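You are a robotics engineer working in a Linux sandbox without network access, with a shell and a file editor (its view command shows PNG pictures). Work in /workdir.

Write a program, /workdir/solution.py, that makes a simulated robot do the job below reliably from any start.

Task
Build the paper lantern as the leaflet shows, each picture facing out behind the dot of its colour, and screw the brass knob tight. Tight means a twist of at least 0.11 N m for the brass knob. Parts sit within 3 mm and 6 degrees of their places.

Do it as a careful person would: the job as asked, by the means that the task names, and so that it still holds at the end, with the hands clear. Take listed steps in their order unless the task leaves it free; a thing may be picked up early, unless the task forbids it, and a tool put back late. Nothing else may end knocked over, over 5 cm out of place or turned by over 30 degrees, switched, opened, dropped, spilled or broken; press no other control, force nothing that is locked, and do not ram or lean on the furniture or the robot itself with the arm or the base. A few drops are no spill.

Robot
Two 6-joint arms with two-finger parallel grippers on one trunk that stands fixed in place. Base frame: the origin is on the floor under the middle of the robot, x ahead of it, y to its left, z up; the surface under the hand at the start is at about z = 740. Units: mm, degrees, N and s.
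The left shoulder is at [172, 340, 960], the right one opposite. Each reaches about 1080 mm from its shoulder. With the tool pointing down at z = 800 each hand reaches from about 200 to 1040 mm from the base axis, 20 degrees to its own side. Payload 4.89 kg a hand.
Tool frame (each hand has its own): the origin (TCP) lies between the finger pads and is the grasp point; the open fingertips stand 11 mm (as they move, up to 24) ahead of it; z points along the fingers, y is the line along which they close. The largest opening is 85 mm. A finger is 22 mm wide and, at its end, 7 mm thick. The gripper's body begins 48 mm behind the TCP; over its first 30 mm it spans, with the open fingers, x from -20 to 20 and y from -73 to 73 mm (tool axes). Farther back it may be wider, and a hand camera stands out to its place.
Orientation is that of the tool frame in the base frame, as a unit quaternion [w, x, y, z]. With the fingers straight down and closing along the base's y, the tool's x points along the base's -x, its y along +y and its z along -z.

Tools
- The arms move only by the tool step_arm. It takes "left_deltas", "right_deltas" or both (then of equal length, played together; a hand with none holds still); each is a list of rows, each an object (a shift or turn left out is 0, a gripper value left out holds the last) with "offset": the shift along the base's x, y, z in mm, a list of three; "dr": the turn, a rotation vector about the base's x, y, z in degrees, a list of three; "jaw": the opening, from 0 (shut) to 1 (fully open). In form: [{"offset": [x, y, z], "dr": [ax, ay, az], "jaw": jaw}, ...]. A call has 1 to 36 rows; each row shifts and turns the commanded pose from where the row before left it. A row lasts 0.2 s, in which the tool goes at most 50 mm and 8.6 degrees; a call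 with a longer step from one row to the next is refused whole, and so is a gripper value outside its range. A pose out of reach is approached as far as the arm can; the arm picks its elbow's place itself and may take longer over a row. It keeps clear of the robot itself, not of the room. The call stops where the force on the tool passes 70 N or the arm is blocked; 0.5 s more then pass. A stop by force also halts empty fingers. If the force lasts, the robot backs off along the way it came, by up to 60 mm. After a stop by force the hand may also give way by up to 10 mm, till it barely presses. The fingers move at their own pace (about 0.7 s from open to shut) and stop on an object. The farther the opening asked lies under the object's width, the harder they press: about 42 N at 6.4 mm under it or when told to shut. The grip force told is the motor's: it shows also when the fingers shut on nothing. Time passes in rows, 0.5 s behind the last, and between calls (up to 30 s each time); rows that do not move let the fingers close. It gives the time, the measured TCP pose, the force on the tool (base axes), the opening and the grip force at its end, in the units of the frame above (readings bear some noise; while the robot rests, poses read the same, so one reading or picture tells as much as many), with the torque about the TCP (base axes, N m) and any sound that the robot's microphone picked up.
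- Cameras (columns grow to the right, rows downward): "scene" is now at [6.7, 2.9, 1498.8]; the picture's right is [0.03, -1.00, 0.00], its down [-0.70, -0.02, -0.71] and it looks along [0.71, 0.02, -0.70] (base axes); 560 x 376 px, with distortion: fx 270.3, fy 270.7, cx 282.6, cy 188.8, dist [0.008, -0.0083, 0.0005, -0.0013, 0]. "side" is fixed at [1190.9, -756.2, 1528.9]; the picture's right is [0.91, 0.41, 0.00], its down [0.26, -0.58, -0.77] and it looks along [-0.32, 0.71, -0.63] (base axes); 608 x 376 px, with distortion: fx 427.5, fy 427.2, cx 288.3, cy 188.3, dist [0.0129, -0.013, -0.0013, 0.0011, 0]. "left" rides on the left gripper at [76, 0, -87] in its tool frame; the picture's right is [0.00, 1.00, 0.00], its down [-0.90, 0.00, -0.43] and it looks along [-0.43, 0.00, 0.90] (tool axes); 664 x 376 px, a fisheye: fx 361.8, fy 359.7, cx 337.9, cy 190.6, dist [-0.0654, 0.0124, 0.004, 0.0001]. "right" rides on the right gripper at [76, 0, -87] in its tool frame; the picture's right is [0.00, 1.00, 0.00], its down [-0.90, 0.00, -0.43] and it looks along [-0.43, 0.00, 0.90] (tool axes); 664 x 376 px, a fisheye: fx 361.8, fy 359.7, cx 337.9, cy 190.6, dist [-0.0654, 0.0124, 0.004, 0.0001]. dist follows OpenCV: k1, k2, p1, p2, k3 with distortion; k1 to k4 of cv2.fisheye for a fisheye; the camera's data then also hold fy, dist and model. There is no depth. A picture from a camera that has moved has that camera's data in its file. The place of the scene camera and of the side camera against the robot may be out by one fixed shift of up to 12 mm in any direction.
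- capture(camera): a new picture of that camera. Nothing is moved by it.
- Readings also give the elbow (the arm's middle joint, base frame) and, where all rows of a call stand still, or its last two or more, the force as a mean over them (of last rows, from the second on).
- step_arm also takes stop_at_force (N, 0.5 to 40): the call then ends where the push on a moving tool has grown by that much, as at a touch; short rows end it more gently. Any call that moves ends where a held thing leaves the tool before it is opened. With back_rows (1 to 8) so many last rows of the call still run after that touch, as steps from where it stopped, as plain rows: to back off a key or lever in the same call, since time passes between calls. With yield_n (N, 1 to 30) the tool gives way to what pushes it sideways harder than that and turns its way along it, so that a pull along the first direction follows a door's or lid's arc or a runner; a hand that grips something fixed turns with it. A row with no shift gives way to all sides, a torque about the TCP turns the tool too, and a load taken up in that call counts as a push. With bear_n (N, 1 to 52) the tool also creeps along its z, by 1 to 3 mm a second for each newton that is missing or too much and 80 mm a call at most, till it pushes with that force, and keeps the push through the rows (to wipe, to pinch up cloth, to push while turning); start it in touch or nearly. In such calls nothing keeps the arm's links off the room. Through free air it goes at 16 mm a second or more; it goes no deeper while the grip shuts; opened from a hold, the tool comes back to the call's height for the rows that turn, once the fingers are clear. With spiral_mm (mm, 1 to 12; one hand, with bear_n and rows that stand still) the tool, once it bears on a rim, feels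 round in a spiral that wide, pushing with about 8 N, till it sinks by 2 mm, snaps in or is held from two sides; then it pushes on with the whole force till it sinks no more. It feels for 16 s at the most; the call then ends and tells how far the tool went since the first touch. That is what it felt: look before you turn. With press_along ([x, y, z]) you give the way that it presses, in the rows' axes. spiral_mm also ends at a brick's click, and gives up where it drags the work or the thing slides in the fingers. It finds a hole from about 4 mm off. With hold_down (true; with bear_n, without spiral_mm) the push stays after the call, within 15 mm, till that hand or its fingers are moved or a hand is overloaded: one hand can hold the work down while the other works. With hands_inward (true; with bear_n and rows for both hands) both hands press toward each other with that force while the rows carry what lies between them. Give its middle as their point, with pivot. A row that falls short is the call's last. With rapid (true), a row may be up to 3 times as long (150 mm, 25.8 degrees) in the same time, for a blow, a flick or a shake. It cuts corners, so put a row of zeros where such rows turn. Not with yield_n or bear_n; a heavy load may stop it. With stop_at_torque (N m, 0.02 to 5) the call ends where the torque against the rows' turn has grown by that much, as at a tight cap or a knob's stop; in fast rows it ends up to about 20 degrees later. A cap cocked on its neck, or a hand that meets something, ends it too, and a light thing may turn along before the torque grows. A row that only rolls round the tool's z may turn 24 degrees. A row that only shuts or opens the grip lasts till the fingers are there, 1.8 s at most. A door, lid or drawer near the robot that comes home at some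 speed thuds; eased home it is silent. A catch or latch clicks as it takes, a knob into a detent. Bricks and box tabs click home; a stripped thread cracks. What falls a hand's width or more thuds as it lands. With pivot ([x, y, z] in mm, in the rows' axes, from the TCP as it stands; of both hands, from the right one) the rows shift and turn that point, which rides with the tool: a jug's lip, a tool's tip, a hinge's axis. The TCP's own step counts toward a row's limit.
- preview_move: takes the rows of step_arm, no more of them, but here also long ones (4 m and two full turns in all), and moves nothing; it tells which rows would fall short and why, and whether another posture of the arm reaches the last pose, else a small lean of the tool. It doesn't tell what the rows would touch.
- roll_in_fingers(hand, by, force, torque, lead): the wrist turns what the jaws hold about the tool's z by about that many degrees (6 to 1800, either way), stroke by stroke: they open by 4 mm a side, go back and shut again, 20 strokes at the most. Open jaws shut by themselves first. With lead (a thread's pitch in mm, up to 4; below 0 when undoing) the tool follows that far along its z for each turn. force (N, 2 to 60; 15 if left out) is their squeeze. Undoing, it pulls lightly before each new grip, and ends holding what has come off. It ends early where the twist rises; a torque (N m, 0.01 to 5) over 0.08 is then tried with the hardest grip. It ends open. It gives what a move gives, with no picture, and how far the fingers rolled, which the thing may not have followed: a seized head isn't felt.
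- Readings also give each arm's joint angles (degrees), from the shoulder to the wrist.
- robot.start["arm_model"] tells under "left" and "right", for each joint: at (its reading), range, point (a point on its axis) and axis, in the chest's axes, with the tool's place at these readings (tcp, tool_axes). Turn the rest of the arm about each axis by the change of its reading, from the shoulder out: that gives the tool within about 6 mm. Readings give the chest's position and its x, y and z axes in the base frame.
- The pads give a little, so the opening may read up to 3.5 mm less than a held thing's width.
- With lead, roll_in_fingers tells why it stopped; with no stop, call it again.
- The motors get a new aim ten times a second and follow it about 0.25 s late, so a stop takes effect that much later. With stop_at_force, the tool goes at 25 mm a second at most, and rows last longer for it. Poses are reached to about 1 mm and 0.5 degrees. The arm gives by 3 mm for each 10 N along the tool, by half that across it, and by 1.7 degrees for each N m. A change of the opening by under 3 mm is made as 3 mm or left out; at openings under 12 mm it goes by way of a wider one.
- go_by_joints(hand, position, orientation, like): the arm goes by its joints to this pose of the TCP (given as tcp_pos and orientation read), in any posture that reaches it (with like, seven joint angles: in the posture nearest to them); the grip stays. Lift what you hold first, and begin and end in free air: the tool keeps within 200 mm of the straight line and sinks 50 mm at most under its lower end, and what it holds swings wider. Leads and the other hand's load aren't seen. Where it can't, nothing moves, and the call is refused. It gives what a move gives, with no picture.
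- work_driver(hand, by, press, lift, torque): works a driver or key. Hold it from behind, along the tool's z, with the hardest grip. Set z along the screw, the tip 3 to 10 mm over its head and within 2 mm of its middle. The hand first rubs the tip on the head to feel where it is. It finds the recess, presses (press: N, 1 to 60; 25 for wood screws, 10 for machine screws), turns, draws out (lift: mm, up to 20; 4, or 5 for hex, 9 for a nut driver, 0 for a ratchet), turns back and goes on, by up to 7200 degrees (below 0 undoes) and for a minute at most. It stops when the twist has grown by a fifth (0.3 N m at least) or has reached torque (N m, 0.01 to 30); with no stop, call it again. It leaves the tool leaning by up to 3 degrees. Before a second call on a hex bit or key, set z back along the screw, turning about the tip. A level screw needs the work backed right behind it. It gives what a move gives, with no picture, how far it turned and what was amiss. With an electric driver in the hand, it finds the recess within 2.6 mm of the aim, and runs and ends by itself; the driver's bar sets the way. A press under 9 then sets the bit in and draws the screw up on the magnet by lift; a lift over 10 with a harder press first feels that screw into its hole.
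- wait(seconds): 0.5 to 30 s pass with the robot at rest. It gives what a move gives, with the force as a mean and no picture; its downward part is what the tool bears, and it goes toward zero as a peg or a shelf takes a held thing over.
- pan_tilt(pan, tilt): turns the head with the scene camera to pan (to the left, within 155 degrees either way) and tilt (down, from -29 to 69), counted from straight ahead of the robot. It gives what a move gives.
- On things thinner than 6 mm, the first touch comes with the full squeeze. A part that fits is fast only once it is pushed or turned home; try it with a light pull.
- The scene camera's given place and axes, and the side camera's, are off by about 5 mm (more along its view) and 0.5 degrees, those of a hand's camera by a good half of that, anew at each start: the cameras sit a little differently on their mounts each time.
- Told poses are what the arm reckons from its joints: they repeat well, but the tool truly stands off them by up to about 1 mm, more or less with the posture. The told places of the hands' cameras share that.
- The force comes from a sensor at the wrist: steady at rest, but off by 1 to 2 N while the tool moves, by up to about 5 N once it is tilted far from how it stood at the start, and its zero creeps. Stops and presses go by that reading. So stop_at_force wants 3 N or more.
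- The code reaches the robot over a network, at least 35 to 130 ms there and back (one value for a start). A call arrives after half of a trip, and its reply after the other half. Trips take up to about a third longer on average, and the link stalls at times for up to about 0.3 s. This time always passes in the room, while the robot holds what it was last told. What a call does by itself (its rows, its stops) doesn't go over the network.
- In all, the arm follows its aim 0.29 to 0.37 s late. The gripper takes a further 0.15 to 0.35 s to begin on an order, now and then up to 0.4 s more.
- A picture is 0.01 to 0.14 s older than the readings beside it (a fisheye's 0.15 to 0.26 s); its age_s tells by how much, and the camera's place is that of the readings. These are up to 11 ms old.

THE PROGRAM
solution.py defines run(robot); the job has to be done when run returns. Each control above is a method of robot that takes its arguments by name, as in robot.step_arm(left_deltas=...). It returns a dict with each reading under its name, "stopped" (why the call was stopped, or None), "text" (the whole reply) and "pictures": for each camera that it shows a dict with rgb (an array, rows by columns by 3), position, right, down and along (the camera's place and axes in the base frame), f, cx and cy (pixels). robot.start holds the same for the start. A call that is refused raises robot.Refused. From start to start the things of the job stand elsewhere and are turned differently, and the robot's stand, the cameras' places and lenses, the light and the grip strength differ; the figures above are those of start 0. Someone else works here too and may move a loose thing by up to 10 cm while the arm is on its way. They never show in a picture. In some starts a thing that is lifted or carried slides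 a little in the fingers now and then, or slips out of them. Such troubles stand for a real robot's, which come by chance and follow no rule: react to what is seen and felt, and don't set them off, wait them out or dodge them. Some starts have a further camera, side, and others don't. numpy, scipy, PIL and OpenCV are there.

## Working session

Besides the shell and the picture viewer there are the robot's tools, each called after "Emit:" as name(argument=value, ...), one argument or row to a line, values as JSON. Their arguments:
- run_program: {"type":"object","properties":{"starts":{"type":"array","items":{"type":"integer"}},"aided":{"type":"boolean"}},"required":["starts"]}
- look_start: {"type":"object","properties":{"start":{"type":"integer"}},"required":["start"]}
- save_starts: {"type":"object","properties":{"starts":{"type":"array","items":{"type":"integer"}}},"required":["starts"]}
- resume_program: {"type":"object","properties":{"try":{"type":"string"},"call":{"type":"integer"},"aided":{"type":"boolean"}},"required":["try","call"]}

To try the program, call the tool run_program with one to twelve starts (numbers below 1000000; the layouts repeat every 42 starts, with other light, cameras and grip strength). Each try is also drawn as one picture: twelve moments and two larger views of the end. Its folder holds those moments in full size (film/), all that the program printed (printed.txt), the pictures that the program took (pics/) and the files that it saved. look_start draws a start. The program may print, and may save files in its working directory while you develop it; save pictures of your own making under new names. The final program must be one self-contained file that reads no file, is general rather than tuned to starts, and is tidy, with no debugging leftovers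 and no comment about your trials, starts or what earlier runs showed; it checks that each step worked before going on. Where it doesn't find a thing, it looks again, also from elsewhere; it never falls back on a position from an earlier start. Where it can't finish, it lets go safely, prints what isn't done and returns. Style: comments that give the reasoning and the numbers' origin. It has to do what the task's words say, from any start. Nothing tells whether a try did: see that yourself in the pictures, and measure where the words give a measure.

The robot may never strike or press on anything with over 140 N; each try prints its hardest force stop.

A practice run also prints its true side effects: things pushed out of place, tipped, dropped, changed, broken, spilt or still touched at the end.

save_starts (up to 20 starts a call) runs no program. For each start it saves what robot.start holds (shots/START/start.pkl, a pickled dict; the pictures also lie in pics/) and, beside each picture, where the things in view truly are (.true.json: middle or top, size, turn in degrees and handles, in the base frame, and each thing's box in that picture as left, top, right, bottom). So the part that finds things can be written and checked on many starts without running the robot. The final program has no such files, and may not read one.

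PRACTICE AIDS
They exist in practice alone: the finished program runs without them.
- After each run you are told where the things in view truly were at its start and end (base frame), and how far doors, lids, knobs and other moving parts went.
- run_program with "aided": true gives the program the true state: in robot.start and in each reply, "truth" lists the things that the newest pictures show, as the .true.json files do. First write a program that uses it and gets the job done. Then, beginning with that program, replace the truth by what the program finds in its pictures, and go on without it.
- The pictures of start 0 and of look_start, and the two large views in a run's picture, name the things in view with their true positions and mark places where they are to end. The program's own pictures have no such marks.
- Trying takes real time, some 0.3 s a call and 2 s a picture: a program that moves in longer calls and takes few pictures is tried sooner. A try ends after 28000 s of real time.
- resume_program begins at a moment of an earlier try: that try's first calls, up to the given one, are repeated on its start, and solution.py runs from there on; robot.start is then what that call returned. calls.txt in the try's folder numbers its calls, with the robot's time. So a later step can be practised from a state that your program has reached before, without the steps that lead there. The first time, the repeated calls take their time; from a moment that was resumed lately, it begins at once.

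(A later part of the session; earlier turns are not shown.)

Emit:
run_program(
  starts=[1020,1043,1048,1045,1018,1019,1057,1054],
  aided=true,
)

```text
start 1020: the program ran to its end; ended at 477 s after 266 calls; force stops 0; side effects: none; picture: runs/026_start1020/film.png
truly, at the start (base frame, mm): battery candle middle [669.0, 198.0, 765.0], turned 26.0 degrees; frosted glass chimney middle [1014.0, 144.0, 773.0], turned -89.0 degrees; grooved post middle [928.0, 393.0, 812.0], turned 115.0 degrees; grooved post middle [883.0, 371.0, 812.0], turned 25.0 degrees; grooved post middle [838.0, 350.0, 812.0], turned -65.0 degrees; grooved post middle [793.0, 328.0, 812.0], turned 25.0 degrees; yellow ginkgo panel middle [955.0, -391.0, 800.0], turned 66.0 degrees; red maple panel middle [674.0, -420.0, 800.0], turned 83.0 degrees; green bamboo panel middle [912.0, -490.0, 800.0], turned 66.0 degrees; purple violet panel middle [688.0, -313.0, 800.0], turned 83.0 degrees; top frame middle [1052.0, -129.0, 745.0], turned 165.0 degrees; lantern lid middle [539.0, 273.0, 757.0], turned 19.0 degrees; brass knob middle [653.0, -43.0, 751.0], turned -90.0 degrees; panel holder middle [681.0, -367.0, 754.0], turned 83.0 degrees; panel holder middle [934.0, -441.0, 754.0], turned 66.0 degrees; leaflet middle [510.0, -121.0, 873.0], turned 87.0 degrees
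truly, at the end (base frame, mm): battery candle middle [669.0, 198.0, 765.0], turned 26.0 degrees; frosted glass chimney middle [1014.0, 144.0, 773.0], turned -89.0 degrees; grooved post middle [928.0, 393.0, 812.0], turned 115.0 degrees; grooved post middle [883.0, 371.0, 812.0], turned 25.0 degrees; grooved post middle [838.0, 350.0, 812.0], turned -65.0 degrees; grooved post middle [793.0, 328.0, 812.0], turned 25.0 degrees; yellow ginkgo panel middle [955.0, -391.0, 800.0], turned 66.0 degrees; red maple panel middle [674.0, -420.0, 800.0], turned 83.0 degrees; green bamboo panel middle [912.0, -490.0, 800.0], turned 66.0 degrees; purple violet panel middle [861.0, 110.0, 742.0], turned -136.0 degrees; top frame middle [1030.0, -108.0, 745.0], turned 162.0 degrees; lantern lid middle [539.0, 273.0, 757.0], turned 19.0 degrees; brass knob middle [653.0, -43.0, 751.0], turned -90.0 degrees
Not finished: the purple panel does not go in. Not put in: post, post, post, post, red panel, purple panel, green panel, yellow panel, frame, lid, candle, chimney, knob.
calls 266 clock 477 real 397 cpu 42

start 1043: the program ran to its end; ended at 658 s after 281 calls; force stops 0; side effects: none; picture: runs/026_start1043/film.png
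truly, at the start (base frame, mm): battery candle middle [1044.0, -96.0, 765.0], turned -14.0 degrees; frosted glass chimney middle [650.0, 390.0, 773.0], turned -78.0 degrees; grooved post middle [1010.0, 431.0, 812.0], turned 102.0 degrees; grooved post middle [961.0, 421.0, 812.0], turned 12.0 degrees; grooved post middle [912.0, 410.0, 812.0], turned -78.0 degrees; grooved post middle [863.0, 400.0, 812.0], turned 12.0 degrees; yellow ginkgo panel middle [851.0, -415.0, 800.0], turned 114.0 degrees; red maple panel middle [719.0, -437.0, 800.0], turned 95.0 degrees; green bamboo panel middle [896.0, -514.0, 800.0], turned 114.0 degrees; purple violet panel middle [710.0, -329.0, 800.0], turned 95.0 degrees; top frame middle [946.0, -257.0, 745.0], turned 91.0 degrees; lantern lid middle [815.0, 221.0, 757.0], turned -100.0 degrees; brass knob middle [842.0, 102.0, 751.0], turned -164.0 degrees; panel holder middle [715.0, -383.0, 754.0], turned 95.0 degrees; leaflet middle [559.0, -102.0, 873.0], turned 93.0 degrees; panel holder middle [874.0, -465.0, 754.0], turned 114.0 degrees
truly, at the end (base frame, mm): battery candle middle [900.0, -50.0, 783.0], turned 19.0 degrees; frosted glass chimney middle [901.0, -50.0, 791.0], turned -118.0 degrees; grooved post middle [948.0, -98.0, 812.0], turned 90.0 degrees; grooved post middle [852.0, -2.0, 812.0], turned -90.0 degrees; grooved post middle [948.0, -2.0, 812.0], turned 180.0 degrees; grooved post middle [852.0, -98.0, 812.0], turned 0.0 degrees; yellow ginkgo panel middle [852.0, -415.0, 800.0], turned 114.0 degrees; red maple panel middle [899.0, -2.0, 812.0], turned -180.0 degrees; green bamboo panel middle [852.0, -50.0, 812.0], turned -90.0 degrees; purple violet panel middle [900.0, -99.0, 812.0], turned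 0.0 degrees; top frame middle [946.0, -257.0, 745.0], turned 91.0 degrees; lantern lid middle [815.0, 221.0, 757.0], turned -100.0 degrees; brass knob middle [842.0, 102.0, 751.0], turned -164.0 degrees
Not finished: no hand can bring the yellow panel to its place. Not put in: yellow panel, frame, lid, knob.
calls 281 clock 658 real 564 cpu 48

start 1048: the program ran to its end; ended at 680 s after 319 calls; force stops 0; side effects: none; picture: runs/026_start1048/film.png
truly, at the start (base frame, mm): battery candle middle [740.0, 109.0, 765.0], turned -44.0 degrees; frosted glass chimney middle [840.0, 123.0, 773.0], turned 56.0 degrees; grooved post middle [985.0, 320.0, 812.0], turned 84.0 degrees; grooved post middle [936.0, 325.0, 812.0], turned -6.0 degrees; grooved post middle [886.0, 330.0, 812.0], turned -96.0 degrees; grooved post middle [836.0, 335.0, 812.0], turned -6.0 degrees; yellow ginkgo panel middle [844.0, -467.0, 800.0], turned 109.0 degrees; red maple panel middle [711.0, -436.0, 800.0], turned 79.0 degrees; green bamboo panel middle [879.0, -569.0, 800.0], turned 109.0 degrees; purple violet panel middle [732.0, -330.0, 800.0], turned 79.0 degrees; top frame middle [1065.0, -238.0, 745.0], turned 4.0 degrees; lantern lid middle [649.0, 219.0, 757.0], turned -94.0 degrees; brass knob middle [758.0, -93.0, 751.0], turned -39.0 degrees; leaflet middle [531.0, -86.0, 873.0], turned 91.0 degrees; panel holder middle [721.0, -383.0, 754.0], turned 79.0 degrees
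truly, at the end (base frame, mm): battery candle middle [900.0, -101.0, 783.0], turned -63.0 degrees; frosted glass chimney middle [901.0, -100.0, 791.0], turned 35.0 degrees; grooved post middle [948.0, -148.0, 812.0], turned 90.0 degrees; grooved post middle [852.0, -148.0, 812.0], turned 0.0 degrees; grooved post middle [948.0, -52.0, 812.0], turned -180.0 degrees; grooved post middle [852.0, -52.0, 812.0], turned -90.0 degrees; yellow ginkgo panel middle [844.0, -467.0, 800.0], turned 109.0 degrees; red maple panel middle [711.0, -437.0, 800.0], turned 79.0 degrees; green bamboo panel middle [852.0, -100.0, 812.0], turned -90.0 degrees; purple violet panel middle [733.0, -332.0, 800.0], turned 79.0 degrees; top frame middle [1057.0, -255.0, 745.0], turned 5.0 degrees; lantern lid middle [649.0, 219.0, 757.0], turned -94.0 degrees; brass knob middle [651.0, 399.0, 751.0], turned 146.0 degrees
Trying again: the purple panel is not where it was.
Trying again: the purple panel is not where it was.
Trying again: the purple panel is not where it was.
Trying again: the purple panel is not where it was.
Trying again: the purple panel is not where it was.
Trying again: the purple panel is not where it was.
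Trying again: the purple panel is not where it was.
Trying again: the purple panel is not where it was.
Not finished: the purple panel could not be put in. Not put in: yellow panel, red panel, purple panel, frame, lid, knob.
calls 319 clock 680 real 569 cpu 71

start 1045: the program ran to its end; ended at 526 s after 262 calls; force stops 0; side effects: none; picture: runs/026_start1045/film.png
truly, at the start (base frame, mm): battery candle middle [710.0, 310.0, 765.0], turned 31.0 degrees; frosted glass chimney middle [955.0, 239.0, 773.0], turned 24.0 degrees; grooved post middle [903.0, 535.0, 812.0], turned 112.0 degrees; grooved post middle [856.0, 516.0, 812.0], turned 22.0 degrees; grooved post middle [810.0, 498.0, 812.0], turned -68.0 degrees; grooved post middle [764.0, 479.0, 812.0], turned 22.0 degrees; yellow ginkgo panel middle [678.0, -302.0, 800.0], turned 95.0 degrees; red maple panel middle [568.0, -250.0, 800.0], turned 111.0 degrees; green bamboo panel middle [688.0, -409.0, 800.0], turned 95.0 degrees; purple violet panel middle [529.0, -150.0, 800.0], turned 111.0 degrees; top frame middle [702.0, -118.0, 745.0], turned 180.0 degrees; lantern lid middle [965.0, 86.0, 757.0], turned -160.0 degrees; brass knob middle [811.0, 166.0, 751.0], turned 52.0 degrees; leaflet middle [454.0, 153.0, 873.0], turned 86.0 degrees; panel holder middle [549.0, -200.0, 754.0], turned 111.0 degrees; panel holder middle [683.0, -355.0, 754.0], turned 95.0 degrees
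truly, at the end (base frame, mm): battery candle middle [799.0, 50.0, 784.0], turned 11.0 degrees; frosted glass chimney middle [800.0, 50.0, 791.0], turned 4.0 degrees; grooved post middle [848.0, 2.0, 812.0], turned 90.0 degrees; grooved post middle [857.0, 430.0, 756.0], turned 22.0 degrees; grooved post middle [848.0, 98.0, 812.0], turned 180.0 degrees; grooved post middle [752.0, 98.0, 812.0], turned -90.0 degrees; yellow ginkgo panel middle [679.0, -301.0, 800.0], turned 95.0 degrees; red maple panel middle [568.0, -250.0, 800.0], turned 111.0 degrees; green bamboo panel middle [688.0, -409.0, 800.0], turned 95.0 degrees; purple violet panel middle [529.0, -150.0, 800.0], turned 111.0 degrees; top frame middle [702.0, -118.0, 745.0], turned 180.0 degrees; lantern lid middle [940.0, 129.0, 758.0], turned -150.0 degrees; brass knob middle [811.0, 166.0, 751.0], turned 52.0 degrees; leaflet middle [454.0, 153.0, 873.0], turned 86.0 degrees
Trying again: the post has left the fingers.
Not finished: the post is nowhere to be seen. Not put in: post, green panel, yellow panel, red panel, purple panel, frame, lid, knob.
calls 262 clock 526 real 428 cpu 48

start 1018: the program ran to its end; ended at 952 s after 396 calls; force stops 0; side effects: none; picture: runs/026_start1018/film.png
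truly, at the start (base frame, mm): battery candle middle [746.0, -130.0, 765.0], turned -69.0 degrees; frosted glass chimney middle [626.0, -234.0, 773.0], turned 86.0 degrees; grooved post middle [668.0, -475.0, 812.0], turned -70.0 degrees; grooved post middle [715.0, -459.0, 812.0], turned -160.0 degrees; grooved post middle [763.0, -442.0, 812.0], turned 110.0 degrees; grooved post middle [810.0, -425.0, 812.0], turned -160.0 degrees; yellow ginkgo panel middle [627.0, 370.0, 800.0], turned -69.0 degrees; red maple panel middle [806.0, 370.0, 800.0], turned -92.0 degrees; green bamboo panel middle [589.0, 471.0, 800.0], turned -69.0 degrees; purple violet panel middle [802.0, 262.0, 800.0], turned -92.0 degrees; top frame middle [496.0, 177.0, 745.0], turned -117.0 degrees; lantern lid middle [454.0, 11.0, 757.0], turned -23.0 degrees; brass knob middle [756.0, 37.0, 751.0], turned 112.0 degrees; post holder middle [739.0, -450.0, 749.0], turned -70.0 degrees; iron lantern base middle [650.0, 0.0, 753.0], turned -90.0 degrees; panel holder middle [608.0, 420.0, 754.0], turned -69.0 degrees
truly, at the end (base frame, mm): battery candle middle [649.0, 0.0, 784.0], turned -70.0 degrees; frosted glass chimney middle [650.0, -1.0, 791.0], turned 106.0 degrees; grooved post middle [602.0, 48.0, 812.0], turned -90.0 degrees; grooved post middle [602.0, -48.0, 812.0], turned 0.0 degrees; grooved post middle [698.0, -48.0, 812.0], turned 90.0 degrees; grooved post middle [698.0, 48.0, 812.0], turned 180.0 degrees; yellow ginkgo panel middle [602.0, 1.0, 812.0], turned -91.0 degrees; red maple panel middle [649.0, -48.0, 812.0], turned 0.0 degrees; green bamboo panel middle [698.0, 0.0, 812.0], turned 90.0 degrees; purple violet panel middle [651.0, 48.0, 812.0], turned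 179.0 degrees; top frame middle [650.0, 0.0, 874.0], turned -91.0 degrees; lantern lid middle [650.0, 0.0, 890.0], turned -2.0 degrees; brass knob middle [650.0, 0.0, 914.0], turned 49.0 degrees
The lantern is built and its knob is tight.
calls 396 clock 952 real 967 cpu 49

start 1019: the program ran to its end; ended at 1119 s after 534 calls; force stops 0; side effects: none; picture: runs/026_start1019/film.png
truly, at the start (base frame, mm): battery candle middle [688.0, 358.0, 765.0], turned 159.0 degrees; frosted glass chimney middle [808.0, 271.0, 773.0], turned 70.0 degrees; grooved post middle [938.0, 420.0, 812.0], turned 67.0 degrees; grooved post middle [892.0, 440.0, 812.0], turned -23.0 degrees; grooved post middle [846.0, 460.0, 812.0], turned -113.0 degrees; grooved post middle [800.0, 480.0, 812.0], turned -23.0 degrees; yellow ginkgo panel middle [800.0, -315.0, 800.0], turned 92.0 degrees; red maple panel middle [710.0, -287.0, 800.0], turned 106.0 degrees; green bamboo panel middle [805.0, -423.0, 800.0], turned 92.0 degrees; purple violet panel middle [679.0, -184.0, 800.0], turned 106.0 degrees; top frame middle [967.0, -306.0, 745.0], turned -142.0 degrees; lantern lid middle [702.0, 128.0, 757.0], turned -9.0 degrees; brass knob middle [836.0, 109.0, 751.0], turned -12.0 degrees; panel holder middle [695.0, -236.0, 754.0], turned 106.0 degrees; panel holder middle [802.0, -369.0, 754.0], turned 92.0 degrees; leaflet middle [493.0, -23.0, 873.0], turned 93.0 degrees
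truly, at the end (base frame, mm): battery candle middle [850.0, 0.0, 783.0], turned 137.0 degrees; frosted glass chimney middle [851.0, -1.0, 791.0], turned 50.0 degrees; grooved post middle [898.0, -48.0, 812.0], turned 89.0 degrees; grooved post middle [898.0, 48.0, 812.0], turned 180.0 degrees; grooved post middle [802.0, 48.0, 812.0], turned -91.0 degrees; grooved post middle [802.0, -48.0, 812.0], turned -1.0 degrees; yellow ginkgo panel middle [898.0, -1.0, 812.0], turned 89.0 degrees; red maple panel middle [851.0, 48.0, 812.0], turned 179.0 degrees; green bamboo panel middle [802.0, 1.0, 812.0], turned -91.0 degrees; purple violet panel middle [850.0, -48.0, 812.0], turned -1.0 degrees; top frame middle [850.0, 0.0, 874.0], turned -91.0 degrees; lantern lid middle [850.0, 0.0, 890.0], turned -2.0 degrees; brass knob middle [850.0, 0.0, 914.0], turned 154.0 degrees
The lantern is built and its knob is tight.
calls 534 clock 1119 real 1331 cpu 43

start 1057: the program ran to its end; ended at 935 s after 448 calls; force stops 0; side effects: none; picture: runs/026_start1057/film.png
truly, at the start (base frame, mm): battery candle middle [847.0, 16.0, 765.0], turned -103.0 degrees; frosted glass chimney middle [841.0, 134.0, 773.0], turned 131.0 degrees; grooved post middle [754.0, 345.0, 812.0], turned 84.0 degrees; grooved post middle [705.0, 350.0, 812.0], turned -6.0 degrees; grooved post middle [655.0, 355.0, 812.0], turned -96.0 degrees; grooved post middle [605.0, 360.0, 812.0], turned -6.0 degrees; yellow ginkgo panel middle [828.0, -445.0, 800.0], turned 84.0 degrees; red maple panel middle [581.0, -432.0, 800.0], turned 97.0 degrees; green bamboo panel middle [816.0, -552.0, 800.0], turned 84.0 degrees; purple violet panel middle [567.0, -325.0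, 800.0], turned 97.0 degrees; top frame middle [791.0, -253.0, 745.0], turned 178.0 degrees; lantern lid middle [653.0, 167.0, 757.0], turned 125.0 degrees; brass knob middle [653.0, 48.0, 751.0], turned 177.0 degrees; post holder middle [680.0, 353.0, 749.0], turned 84.0 degrees; panel holder middle [574.0, -378.0, 754.0], turned 97.0 degrees; panel holder middle [822.0, -498.0, 754.0], turned 84.0 degrees
truly, at the end (base frame, mm): battery candle middle [749.0, -100.0, 784.0], turned -103.0 degrees; frosted glass chimney middle [750.0, -100.0, 791.0], turned 131.0 degrees; grooved post middle [798.0, -148.0, 812.0], turned 90.0 degrees; grooved post middle [702.0, -52.0, 812.0], turned -90.0 degrees; grooved post middle [798.0, -52.0, 812.0], turned 180.0 degrees; grooved post middle [702.0, -148.0, 812.0], turned 0.0 degrees; yellow ginkgo panel middle [798.0, -101.0, 812.0], turned 89.0 degrees; red maple panel middle [751.0, -52.0, 812.0], turned 179.0 degrees; green bamboo panel middle [702.0, -100.0, 812.0], turned -90.0 degrees; purple violet panel middle [749.0, -148.0, 812.0], turned 0.0 degrees; top frame middle [750.0, -100.0, 874.0], turned 179.0 degrees; lantern lid middle [750.0, -100.0, 890.0], turned 88.0 degrees; brass knob middle [750.0, -100.0, 914.0], turned 128.0 degrees
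Trying again: the lid is not where it was.
The lantern is built and its knob is tight.
calls 448 clock 935 real 1091 cpu 48

start 1054: the program ran to its end; ended at 908 s after 389 calls; force stops 0; side effects: none; picture: runs/026_start1054/film.png
truly, at the start (base frame, mm): battery candle middle [577.0, 136.0, 765.0], turned 48.0 degrees; frosted glass chimney middle [692.0, 356.0, 773.0], turned -54.0 degrees; grooved post middle [747.0, 440.0, 812.0], turned 66.0 degrees; grooved post middle [701.0, 460.0, 812.0], turned -24.0 degrees; grooved post middle [655.0, 480.0, 812.0], turned -114.0 degrees; grooved post middle [609.0, 500.0, 812.0], turned -24.0 degrees; yellow ginkgo panel middle [687.0, -341.0, 800.0], turned 92.0 degrees; red maple panel middle [604.0, -313.0, 800.0], turned 87.0 degrees; green bamboo panel middle [691.0, -449.0, 800.0], turned 92.0 degrees; purple violet panel middle [610.0, -205.0, 800.0], turned 87.0 degrees; top frame middle [860.0, -340.0, 745.0], turned 150.0 degrees; lantern lid middle [908.0, 198.0, 757.0], turned -153.0 degrees; brass knob middle [682.0, 161.0, 751.0], turned 80.0 degrees; panel holder middle [607.0, -259.0, 754.0], turned 87.0 degrees; panel holder middle [689.0, -395.0, 754.0], turned 92.0 degrees; post holder middle [678.0, 470.0, 749.0], turned 66.0 degrees
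truly, at the end (base frame, mm): battery candle middle [750.0, 0.0, 783.0], turned 28.0 degrees; frosted glass chimney middle [751.0, -1.0, 791.0], turned -94.0 degrees; grooved post middle [798.0, -48.0, 812.0], turned 90.0 degrees; grooved post middle [798.0, 48.0, 812.0], turned 180.0 degrees; grooved post middle [702.0, 48.0, 812.0], turned -91.0 degrees; grooved post middle [702.0, -48.0, 812.0], turned 0.0 degrees; yellow ginkgo panel middle [798.0, -1.0, 812.0], turned 89.0 degrees; red maple panel middle [751.0, 48.0, 812.0], turned 180.0 degrees; green bamboo panel middle [702.0, 1.0, 812.0], turned -90.0 degrees; purple violet panel middle [750.0, -48.0, 812.0], turned -1.0 degrees; top frame middle [750.0, 0.0, 874.0], turned 179.0 degrees; lantern lid middle [750.0, 0.0, 889.0], turned 178.0 degrees; brass knob middle [750.0, 0.0, 914.0], turned -153.0 degrees
The lantern is built and its knob is tight.
calls 389 clock 908 real 973 cpu 44
```

```bash
cd /workdir/runs/026_start1020; awk '/RAKE/{f=1} f' log.txt | cut -c1-190 | head -60
```

```text
== RAKE frame [1053.4 -130.7  740. ]
#56 t=157  right_deltas=36 rows -> [716.5, -296.8, 912.2] F[-0.7, -0.4, -0.5] T[0.02, -0.11, 0.06] gap 20.5/0.1  
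#57 t=159  right_deltas=5 rows -> [691.4, -292.6, 913.8] F[-1.0, -0.1, -0.6] T[-0.03, -0.11, 0.1] gap 20.5/0.1  
#58 capture right
   confirm purple panel (-2.8 0.9 0.0|0.1 -0.3 0.2) sup 0.89 0.88 T[purple d[-0.9 -4.5 -0.2] yaw 83.0/83 tilt 0/0.3]
#59 t=160  right_deltas=3 rows -> [690.1, -295.4, 911.4] F[-1.6, 0.4, 0.0] T[-0.02, -0.19, 0.21] gap 20.5/0.1  
#60 t=163  right_deltas=12 rows stop_at_force=6.0 -> [690.0, -295.8, 860.3] F[-1.6, -0.3, 0.0] T[0.06, -0.17, 0.19] gap 20.5/0.0  
#61 capture right
   confirm purple panel (-1.4 -0.1 0.0|0.0 -0.0 -0.3) sup 0.85 0.85 T[purple d[-0.9 -5.9 -0.2] yaw 83.0/83 tilt 0/0.4]
#62 t=165  right_deltas=3 rows -> [689.9, -296.4, 857.4] F[-2.1, -0.3, 0.1] T[0.04, -0.23, 0.22] gap 20.5/0.0  
#63 t=166  right_deltas=1 rows -> [690.0, -296.4, 857.5] F[-1.3, -0.4, 0.1] T[0.02, -0.25, 0.18] gap 4.0/31.4  
#64 t=169  right_deltas=13 rows stop_at_force=20 -> [690.0, -296.9, 914.8] F[-1.4, 0.0, -0.7] T[-0.05, -0.16, 0.17] gap 4.0/31.3  
      tip err (-0.3 0.6 0.1|0.2 -0.1 -0.3)
#65 t=176  right_deltas=30 rows -> [1011.4, -147.3, 925.4] F[0.4, 0.0, -0.8] T[0.01, 0.04, 0.0] gap 4.0/31.0  
#66 capture right
   grip purple panel (-1.3 0.4 -0.3|0.0 0.9 0.4) sup 0.94 0.95 T[purple d[ 4.4  3.4 -2.2] yaw -135.0/-135 tilt 12/11.5]
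#67 t=181  right_deltas=21 rows stop_at_force=4.0 -> [1011.5, -147.7, 865.0] F[1.0, 0.6, -0.6] T[-0.07, 0.11, 0.02] gap 4.0/31.1  
      tip err (0.1 -0.4 -1.2|-0.4 0.2 0.4)
#68 t=186  right_deltas=23 rows stop_at_force=6.0 -> [979.2, -115.0, 868.9] F[0.7, 0.5, 1.8] T[0.0, 0.07, 0.03] gap 4.0/31.6 stopped in row 18 (right hand): TOUCH 
      tip err (0.4 20.5 2.8|0.4 0.3 0.1)
#69 t=187  right_deltas=3 rows -> [981.9, -118.3, 867.6] F[0.9, 0.3, 1.7] T[0.04, 0.03, 0.0] gap 4.0/31.3  
#70 t=189  right_deltas=8 rows -> [982.3, -118.5, 926.2] F[0.8, 0.6, -1.4] T[-0.03, 0.08, -0.01] gap 4.0/31.6  
#71 t=196  right_deltas=29 rows -> [691.9, -292.5, 915.1] F[-1.7, 0.2, -0.2] T[0.0, -0.18, 0.22] gap 4.0/31.4  
#72 capture right
   grip purple panel (-0.1 -0.1 0.4|-0.0 0.1 -0.1) sup 0.90 0.90 T[purple d[-1.1 -5.8 -0.7] yaw 83.0/83 tilt 1/0.2]
   confirm panel holder (0.9 0.2 0.0|0.0 0.0 0.2) sup 0.94 T[panel d[ -0.8  -4.1 -14. ] yaw 83.0/83 tilt 0/0.0]
#73 t=198  right_deltas=8 rows stop_at_force=4.0 -> [691.3, -290.7, 880.9] F[-1.9, 0.0, 0.3] T[0.06, -0.22, 0.22] gap 4.0/30.9  
      tip err (0.4 -0.1 -0.2|-0.1 0.1 -0.4)
#74 t=200  right_deltas=3 rows stop_at_force=4.0 -> [691.5, -291.8, 879.1] F[-2.0, 0.0, -0.2] T[0.0, -0.22, 0.26] gap 4.0/31.4  
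      tip err (0.3 0.5 -0.2|0.4 -0.4 0.0)
#75 t=201  right_deltas=11 rows stop_at_force=4.0 -> [691.6, -291.7, 878.8] F[-1.9, -0.3, 0.6] T[0.05, -0.23, 0.24] gap 4.0/30.7 stopped in row 4 (right hand): TOUCH 
      tip err (0.4 0.4 9.5|0.4 -0.4 0.0)
#76 t=202  right_deltas=3 rows -> [691.2, -291.9, 885.6] F[-1.5, 0.2, -0.1] T[0.0, -0.18, 0.18] gap 4.0/30.9  
#77 capture right
   grip purple panel (0.1 0.0 0.0|0.0 0.1 -0.0) sup 0.86 0.86 T[purple d[-0.7 -6.6 -0.4] yaw 83.0/83 tilt 1/0.3]
   confirm panel holder (0.2 -0.1 0.0|0.0 0.0 -0.0) sup 0.93 T[panel d[ -0.7  -4.  -14. ] yaw 83.0/83 tilt 0/0.0]
#78 t=204  right_deltas=2 rows stop_at_force=4.0 -> [691.1, -291.8, 882.6] F[-1.4, -0.3, -0.4] T[0.02, -0.15, 0.16] gap 4.0/31.1  
      tip err (0.1 0.3 -0.1|-0.1 0.2 0.3)
#79 t=205  right_deltas=3 rows stop_at_force=4.0 -> [692.0, -292.6, 881.1] F[-2.2, 0.2, -0.1] T[-0.01, -0.26, 0.27] gap 4.0/31.1  
      tip err (-0.5 0.6 0.4|0.5 0.2 -0.3)
#80 t=207  right_deltas=13 rows stop_at_force=4.0 -> [691.7, -293.1, 878.9] F[-2.0, -0.2, 0.6] T[0.02, -0.23, 0.27] gap 4.0/31.6 stopped in row 5 (right hand): TOUCH 
      tip err (-1.1 0.3 9.9|0.2 0.2 -0.3)
#81 t=208  right_deltas=3 rows -> [691.8, -293.0, 886.3] F[-2.1, -0.2, -0.5] T[-0.02, -0.24, 0.23] gap 4.0/30.9  
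#82 t=209  right_deltas=2 rows stop_at_force=4.0 -> [692.4, -292.3, 882.2] F[-1.7, 0.2, -0.4] T[-0.04, -0.21, 0.19] gap 4.0/31.5  
      tip err (0.7 -0.6 -0.8|-0.3 -0.3 0.3)
#83 t=210  right_deltas=3 rows stop_at_force=4.0 -> [692.3, -292.2, 881.1] F[-1.3, 0.1, -0.6] T[-0.07, -0.15, 0.17] gap 4.0/31.7  
      tip err (0.2 0.4 0.2|0.1 0.0 -0.2)
#84 t=212  right_deltas=13 rows stop_at_force=4.0 -> [692.2, -292.3, 879.2] F[-2.0, -0.1, 0.7] T[0.11, -0.22, 0.23] gap 4.0/31.2 stopped in row 5 (right hand): TOUCH 
      tip err (0.1 0.5 10.1|0.1 0.0 -0.2)
#85 t=213  right_deltas=3 rows -> [692.2, -292.0, 886.4] F[-1.5, -0.1, -1.4] T[-0.11, -0.13, 0.16] gap 4.0/30.8  
#86 t=214  right_deltas=2 rows stop_at_force=4.0 -> [691.5, -292.1, 883.2] F[-1.8, 0.3, -0.5] T[-0.06, -0.2, 0.22] gap 4.0/30.9  
      tip err (0.2 -0.7 0.0|0.1 0.0 0.3)
#87 t=216  right_deltas=4 rows stop_at_force=4.0 -> [690.5, -292.8, 881.3] F[-1.5, -0.4, -0.5] T[0.02, -0.16, 0.19] gap 4.0/30.8  
      tip err (-0.6 0.2 0.1|0.1 0.0 0.3)
#88 t=218  right_deltas=14 rows stop_at_force=4.0 -> [690.5, -292.9, 878.7] F[-1.9, -0.5, 0.9] T[0.08, -0.22, 0.24] gap 4.0/31.3 stopped in row 6 (right hand): TOUCH 
      tip err (-0.6 0.5 9.6|0.2 -0.0 -0.3)
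#89 t=219  right_deltas=3 rows -> [690.3, -293.0, 885.9] F[-1.9, 0.4, -1.2] T[-0.14, -0.19, 0.23] gap 4.0/30.6  
#90 t=220  right_deltas=2 rows stop_at_force=4.0 -> [691.4, -292.1, 883.9] F[-2.3, -0.1, -0.1] T[0.04, -0.26, 0.25] gap 4.0/31.0  
      tip err (0.3 -0.4 0.7|-0.5 0.0 0.4)
#91 t=222  right_deltas=4 rows stop_at_force=4.0 -> [692.8, -292.8, 880.9] F[-2.1, -0.4, -0.1] T[0.05, -0.23, 0.27] gap 4.0/30.4  
```

```bash
cd /workdir/runs/026_start1048; awk '/RAKE/{f=1} f' log.txt | cut -c1-190 | head -44;  grep -n 'purple' log.txt | cut -c1-190 | tail -12
```

```text
== RAKE frame [1065.9 -238.8  740. ]
#60 t=156  right_deltas=12 rows -> [736.3, -309.1, 913.6] F[-0.9, 1.4, -0.6] T[-0.15, -0.09, 0.09] gap 20.0/0.1  
#61 capture right
   confirm purple panel (0.7 0.5 0.0|0.1 0.0 0.0) sup 0.87 0.91 T[purple d[-0.5 -0.1 -0.2] yaw 79.0/79 tilt 0/0.1]
#62 t=158  right_deltas=3 rows -> [735.6, -308.3, 911.5] F[-1.0, 1.8, -0.2] T[-0.15, -0.11, 0.14] gap 20.0/0.1  
#63 t=161  right_deltas=12 rows stop_at_force=6.0 -> [735.8, -308.3, 860.0] F[-0.9, 1.6, -0.3] T[-0.15, -0.09, 0.13] gap 20.0/0.2  
#64 capture right
   confirm purple panel (-2.9 -0.3 -0.0|-0.2 -0.0 -0.0) sup 0.78 0.90 T[purple d[-0.9 -3.  -0.2] yaw 79.0/79 tilt 0/0.1]
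#65 t=162  right_deltas=3 rows -> [735.7, -311.3, 856.7] F[-1.2, 1.7, -0.4] T[-0.17, -0.12, 0.15] gap 20.0/0.0  
#66 t=164  right_deltas=1 rows -> [735.7, -311.2, 856.7] F[-1.0, 2.2, 0.0] T[-0.2, -0.08, 0.13] gap 4.1/25.8  
#67 t=167  right_deltas=13 rows stop_at_force=20 -> [735.5, -311.2, 914.0] F[-0.6, 1.6, -0.9] T[-0.21, -0.05, 0.07] gap 4.1/25.2  
      tip err (0.0 -0.1 0.3|-0.0 0.0 -0.1)
#68 t=172  right_deltas=20 rows -> [1022.4, -234.2, 924.8] F[0.7, -0.3, 1.3] T[0.1, 0.21, 0.02] gap 4.1/25.5  
#69 capture right
   grip purple panel (2.7 0.3 -0.8|0.1 -1.5 0.1) sup 0.90 0.91 T[purple d[ 0.5 -0.5 -1. ] yaw 150.0/150 tilt 12/13.5]
#70 t=177  right_deltas=21 rows stop_at_force=4.0 -> [1022.2, -234.2, 865.1] F[0.8, 0.1, 0.8] T[0.04, 0.18, 0.0] gap 4.1/25.3  
      tip err (0.5 -0.7 -0.0|-0.3 -0.3 0.1)
#71 t=181  right_deltas=23 rows stop_at_force=6.0 -> [1003.2, -267.7, 867.1] F[0.1, -0.8, 3.7] T[0.04, 0.1, 0.05] gap 4.1/25.5 stopped in row 15 (right hand): TOUCH 
      tip err (-0.5 -26.7 2.2|-0.1 0.3 0.0)
#72 t=182  right_deltas=3 rows -> [1005.2, -264.3, 866.8] F[-0.2, -1.6, 5.4] T[-0.01, 0.14, 0.04] gap 4.3/25.8  
#73 t=185  right_deltas=8 rows -> [1004.9, -263.5, 925.0] F[0.9, -0.4, 0.8] T[0.09, 0.2, 0.0] gap 4.1/25.0  
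#74 t=190  right_deltas=20 rows -> [736.5, -309.2, 914.0] F[-0.9, 1.8, -0.3] T[-0.17, -0.08, 0.13] gap 4.1/24.8  
#75 capture right
   grip purple panel (-0.3 -0.3 1.4|-0.1 0.2 -0.1) sup 0.88 0.88 T[purple d[-0.8 -1.1  0.3] yaw 79.0/79 tilt 1/0.2]
   confirm panel holder (-0.7 -0.2 0.0|0.0 0.0 -0.0) sup 0.94 T[panel d[ -0.2  -3.6 -14. ] yaw 79.0/79 tilt 0/0.0]
#76 t=192  right_deltas=8 rows stop_at_force=4.0 -> [737.1, -309.0, 878.7] F[-1.2, 1.8, -0.1] T[-0.13, -0.12, 0.16] gap 4.1/25.5  
      tip err (0.8 -0.7 -0.3|-0.0 0.2 -0.1)
#77 t=194  right_deltas=4 rows stop_at_force=4.0 -> [736.0, -310.1, 877.9] F[-1.3, 1.7, 0.0] T[-0.12, -0.14, 0.17] gap 4.1/25.5  
      tip err (0.5 0.0 0.7|-0.1 -0.4 0.0)
#78 t=197  right_deltas=12 rows stop_at_force=4.0 -> [735.9, -310.2, 866.4] F[-1.3, 2.2, -0.3] T[-0.17, -0.15, 0.19] gap 4.1/25.7  
      tip err (-0.2 0.9 -0.7|0.3 -0.1 0.0)
#79 t=200  right_deltas=15 rows stop_at_force=6.0 -> [736.4, -309.5, 857.2] F[-1.3, 1.3, 0.9] T[-0.1, -0.14, 0.16] gap 4.1/25.2 stopped in row 14 (right hand): TOUCH 
      tip err (-0.4 0.2 4.6|0.3 0.1 -0.0)
#80 t=202  right_deltas=6 rows stop_at_force=6.0 -> [735.7, -309.0, 857.0] F[-1.1, 1.6, 0.6] T[-0.13, -0.09, 0.15] gap 4.1/25.6 stopped in row 5 (right hand): TOUCH 
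      tip err (-0.1 0.1 4.5|-0.1 0.1 -0.0)
#81 t=203  right_deltas=1 rows -> [735.7, -309.5, 857.0] F[-1.0, 1.7, -0.5] T[-0.17, -0.09, 0.14] gap 20.0/0.1  
#82 t=206  right_deltas=7 rows -> [735.4, -309.7, 913.0] F[-0.4, 2.0, -0.5] T[-0.21, -0.03, 0.05] gap 20.0/0.0  
== SEARCH frame [1038.4 -286.5  740. ]
#83 t=209  right_deltas=11 rows -> [904.0, -278.7, 931.8] F[-0.3, 0.3, -0.3] T[-0.07, -0.05, 0.0] gap 85.3/0.1  
#84 capture right
   find frame [1056.8 -255.   740. ] 5 score 0.74 0.3s
#85 t=212  right_deltas=9 rows -> [930.1, -367.7, 932.8] F[0.0, 0.7, -0.4] T[-0.11, 0.02, -0.01] gap 85.3/0.0  
#86 capture right
   find frame [1056.9 -254.8  740. ] 5 score 0.79 0.3s
488:   !! confirm Lost the purple panel is not where it was
491:== SEARCH purple panel [ 732.5 -327.2  746. ]
498:   found [ 734.7 -327.1  746. ] T[purple d[ 1.7  4.9 -0.2] yaw 79.0/78 tilt 1/0.0]
499:== choose purple panel [ 734.7 -327.1  746. ]  right lean 15 cost 1.0 SEAT 0.1s
502:   !! confirm Lost the purple panel is not where it was
505:== SEARCH purple panel [ 734.7 -327.1  746. ]
512:   found [ 734.5 -327.3  746. ] T[purple d[ 1.5  4.7 -0.2] yaw 79.0/78 tilt 1/0.0]
513:== choose purple panel [ 734.5 -327.3  746. ]  right lean 15 cost 1.0 SEAT 0.1s
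516:   !! confirm Lost the purple panel is not where it was
519:== SEARCH purple panel [ 734.5 -327.3  746. ]
526:   found [ 734.4 -327.   746. ] T[purple d[ 1.4  5.  -0.2] yaw 79.0/78 tilt 1/0.0]
527:   !! install Trouble the purple panel could not be put in
```

```bash
cd /workdir/dev; cat zm.py mom.py; sed -n 484,503p ../runs/026_start1048/log.txt | cut -c1-170
```

```text
"""zm.py RUN:N:name ... zoomed view of a thing with its outline"""
exec(open('/workdir/dev/vdev.py').read())
ims=[]
for a in sys.argv[2:]:
    name,n,what=a.split(':'); r=Run(name); b,h,v=moment(r,int(n))
    ts=[t for t in b.things if t.name.endswith(what) and v.inside(v.pixels(t.pose[:3,3]),-50)]
    if h.load: h.load.pose=h.pose@inv(h.grip)
    ims.append(draw(v,[(t.kind.shape,t.pose) for t in ts],float(sys.argv[1]),25,b.blocks(*ts)))
tile(ims)
exec(open('/workdir/dev/vdev.py').read())
r=Run(sys.argv[1]); z=float(sys.argv[2])
tile([overlay(b,v,z) for n in sys.argv[3:] for b,h,v in [moment(r,int(n))]])
   found [ 732.5 -327.2  746. ] T[purple d[-0.5  4.8 -0.2] yaw 79.0/79 tilt 1/0.0]
== choose purple panel [ 732.5 -327.2  746. ]  right lean 15 cost 1.0 SEAT 0.1s
#295 t=646  right_deltas=6 rows -> [732.2, -331.6, 915.2] F[0.2, -1.9, -1.1] T[0.27, 0.01, 0.05] gap 20.0/0.1  
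#296 capture right
   !! confirm Lost the purple panel is not where it was
#297 t=647  right_deltas=1 rows -> [732.2, -331.6, 915.4] F[0.2, -1.5, -1.0] T[0.22, 0.01, 0.04] gap 20.0/0.0  
#298 t=649  right_deltas=4 rows -> [732.2, -331.4, 934.7] F[0.3, -1.4, -1.2] T[0.22, 0.05, 0.02] gap 20.0/0.1  
== SEARCH purple panel [ 732.5 -327.2  746. ]
#299 t=651  right_deltas=6 rows -> [706.2, -466.1, 949.5] F[-0.1, -1.0, -0.9] T[0.14, -0.01, 0.0] gap 85.3/0.1  
#300 capture right
   find panel holder [ 721.4 -382.1  740. ] 79 score 0.59 0.4s
#301 t=654  right_deltas=5 rows -> [716.8, -410.9, 965.0] F[0.0, -0.5, -0.7] T[0.06, -0.02, 0.0] gap 85.3/0.1  
#302 capture right
   find panel holder [ 722.7 -382.5  740. ] 78 score 0.55 0.5s
   found [ 734.7 -327.1  746. ] T[purple d[ 1.7  4.9 -0.2] yaw 79.0/78 tilt 1/0.0]
== choose purple panel [ 734.7 -327.1  746. ]  right lean 15 cost 1.0 SEAT 0.1s
#303 t=657  right_deltas=6 rows -> [733.5, -331.1, 915.4] F[0.2, -2.1, -1.1] T[0.31, 0.0, 0.04] gap 20.9/0.0  
#304 capture right
   !! confirm Lost the purple panel is not where it was
#305 t=658  right_deltas=1 rows -> [733.4, -331.1, 915.4] F[0.1, -2.2, -1.0] T[0.33, -0.02, 0.04] gap 20.9/0.0  
```

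```bash
cd /workdir/dev; python zm.py 3 026_start1020:72:holder 026_start1020:58:holder 026_start1048:296:panel 026_start1048:296:holder; python -c "
from PIL import Image; print(Image.open('/tmp/m.png').size)"
```

```text
(1488, 1929)
```

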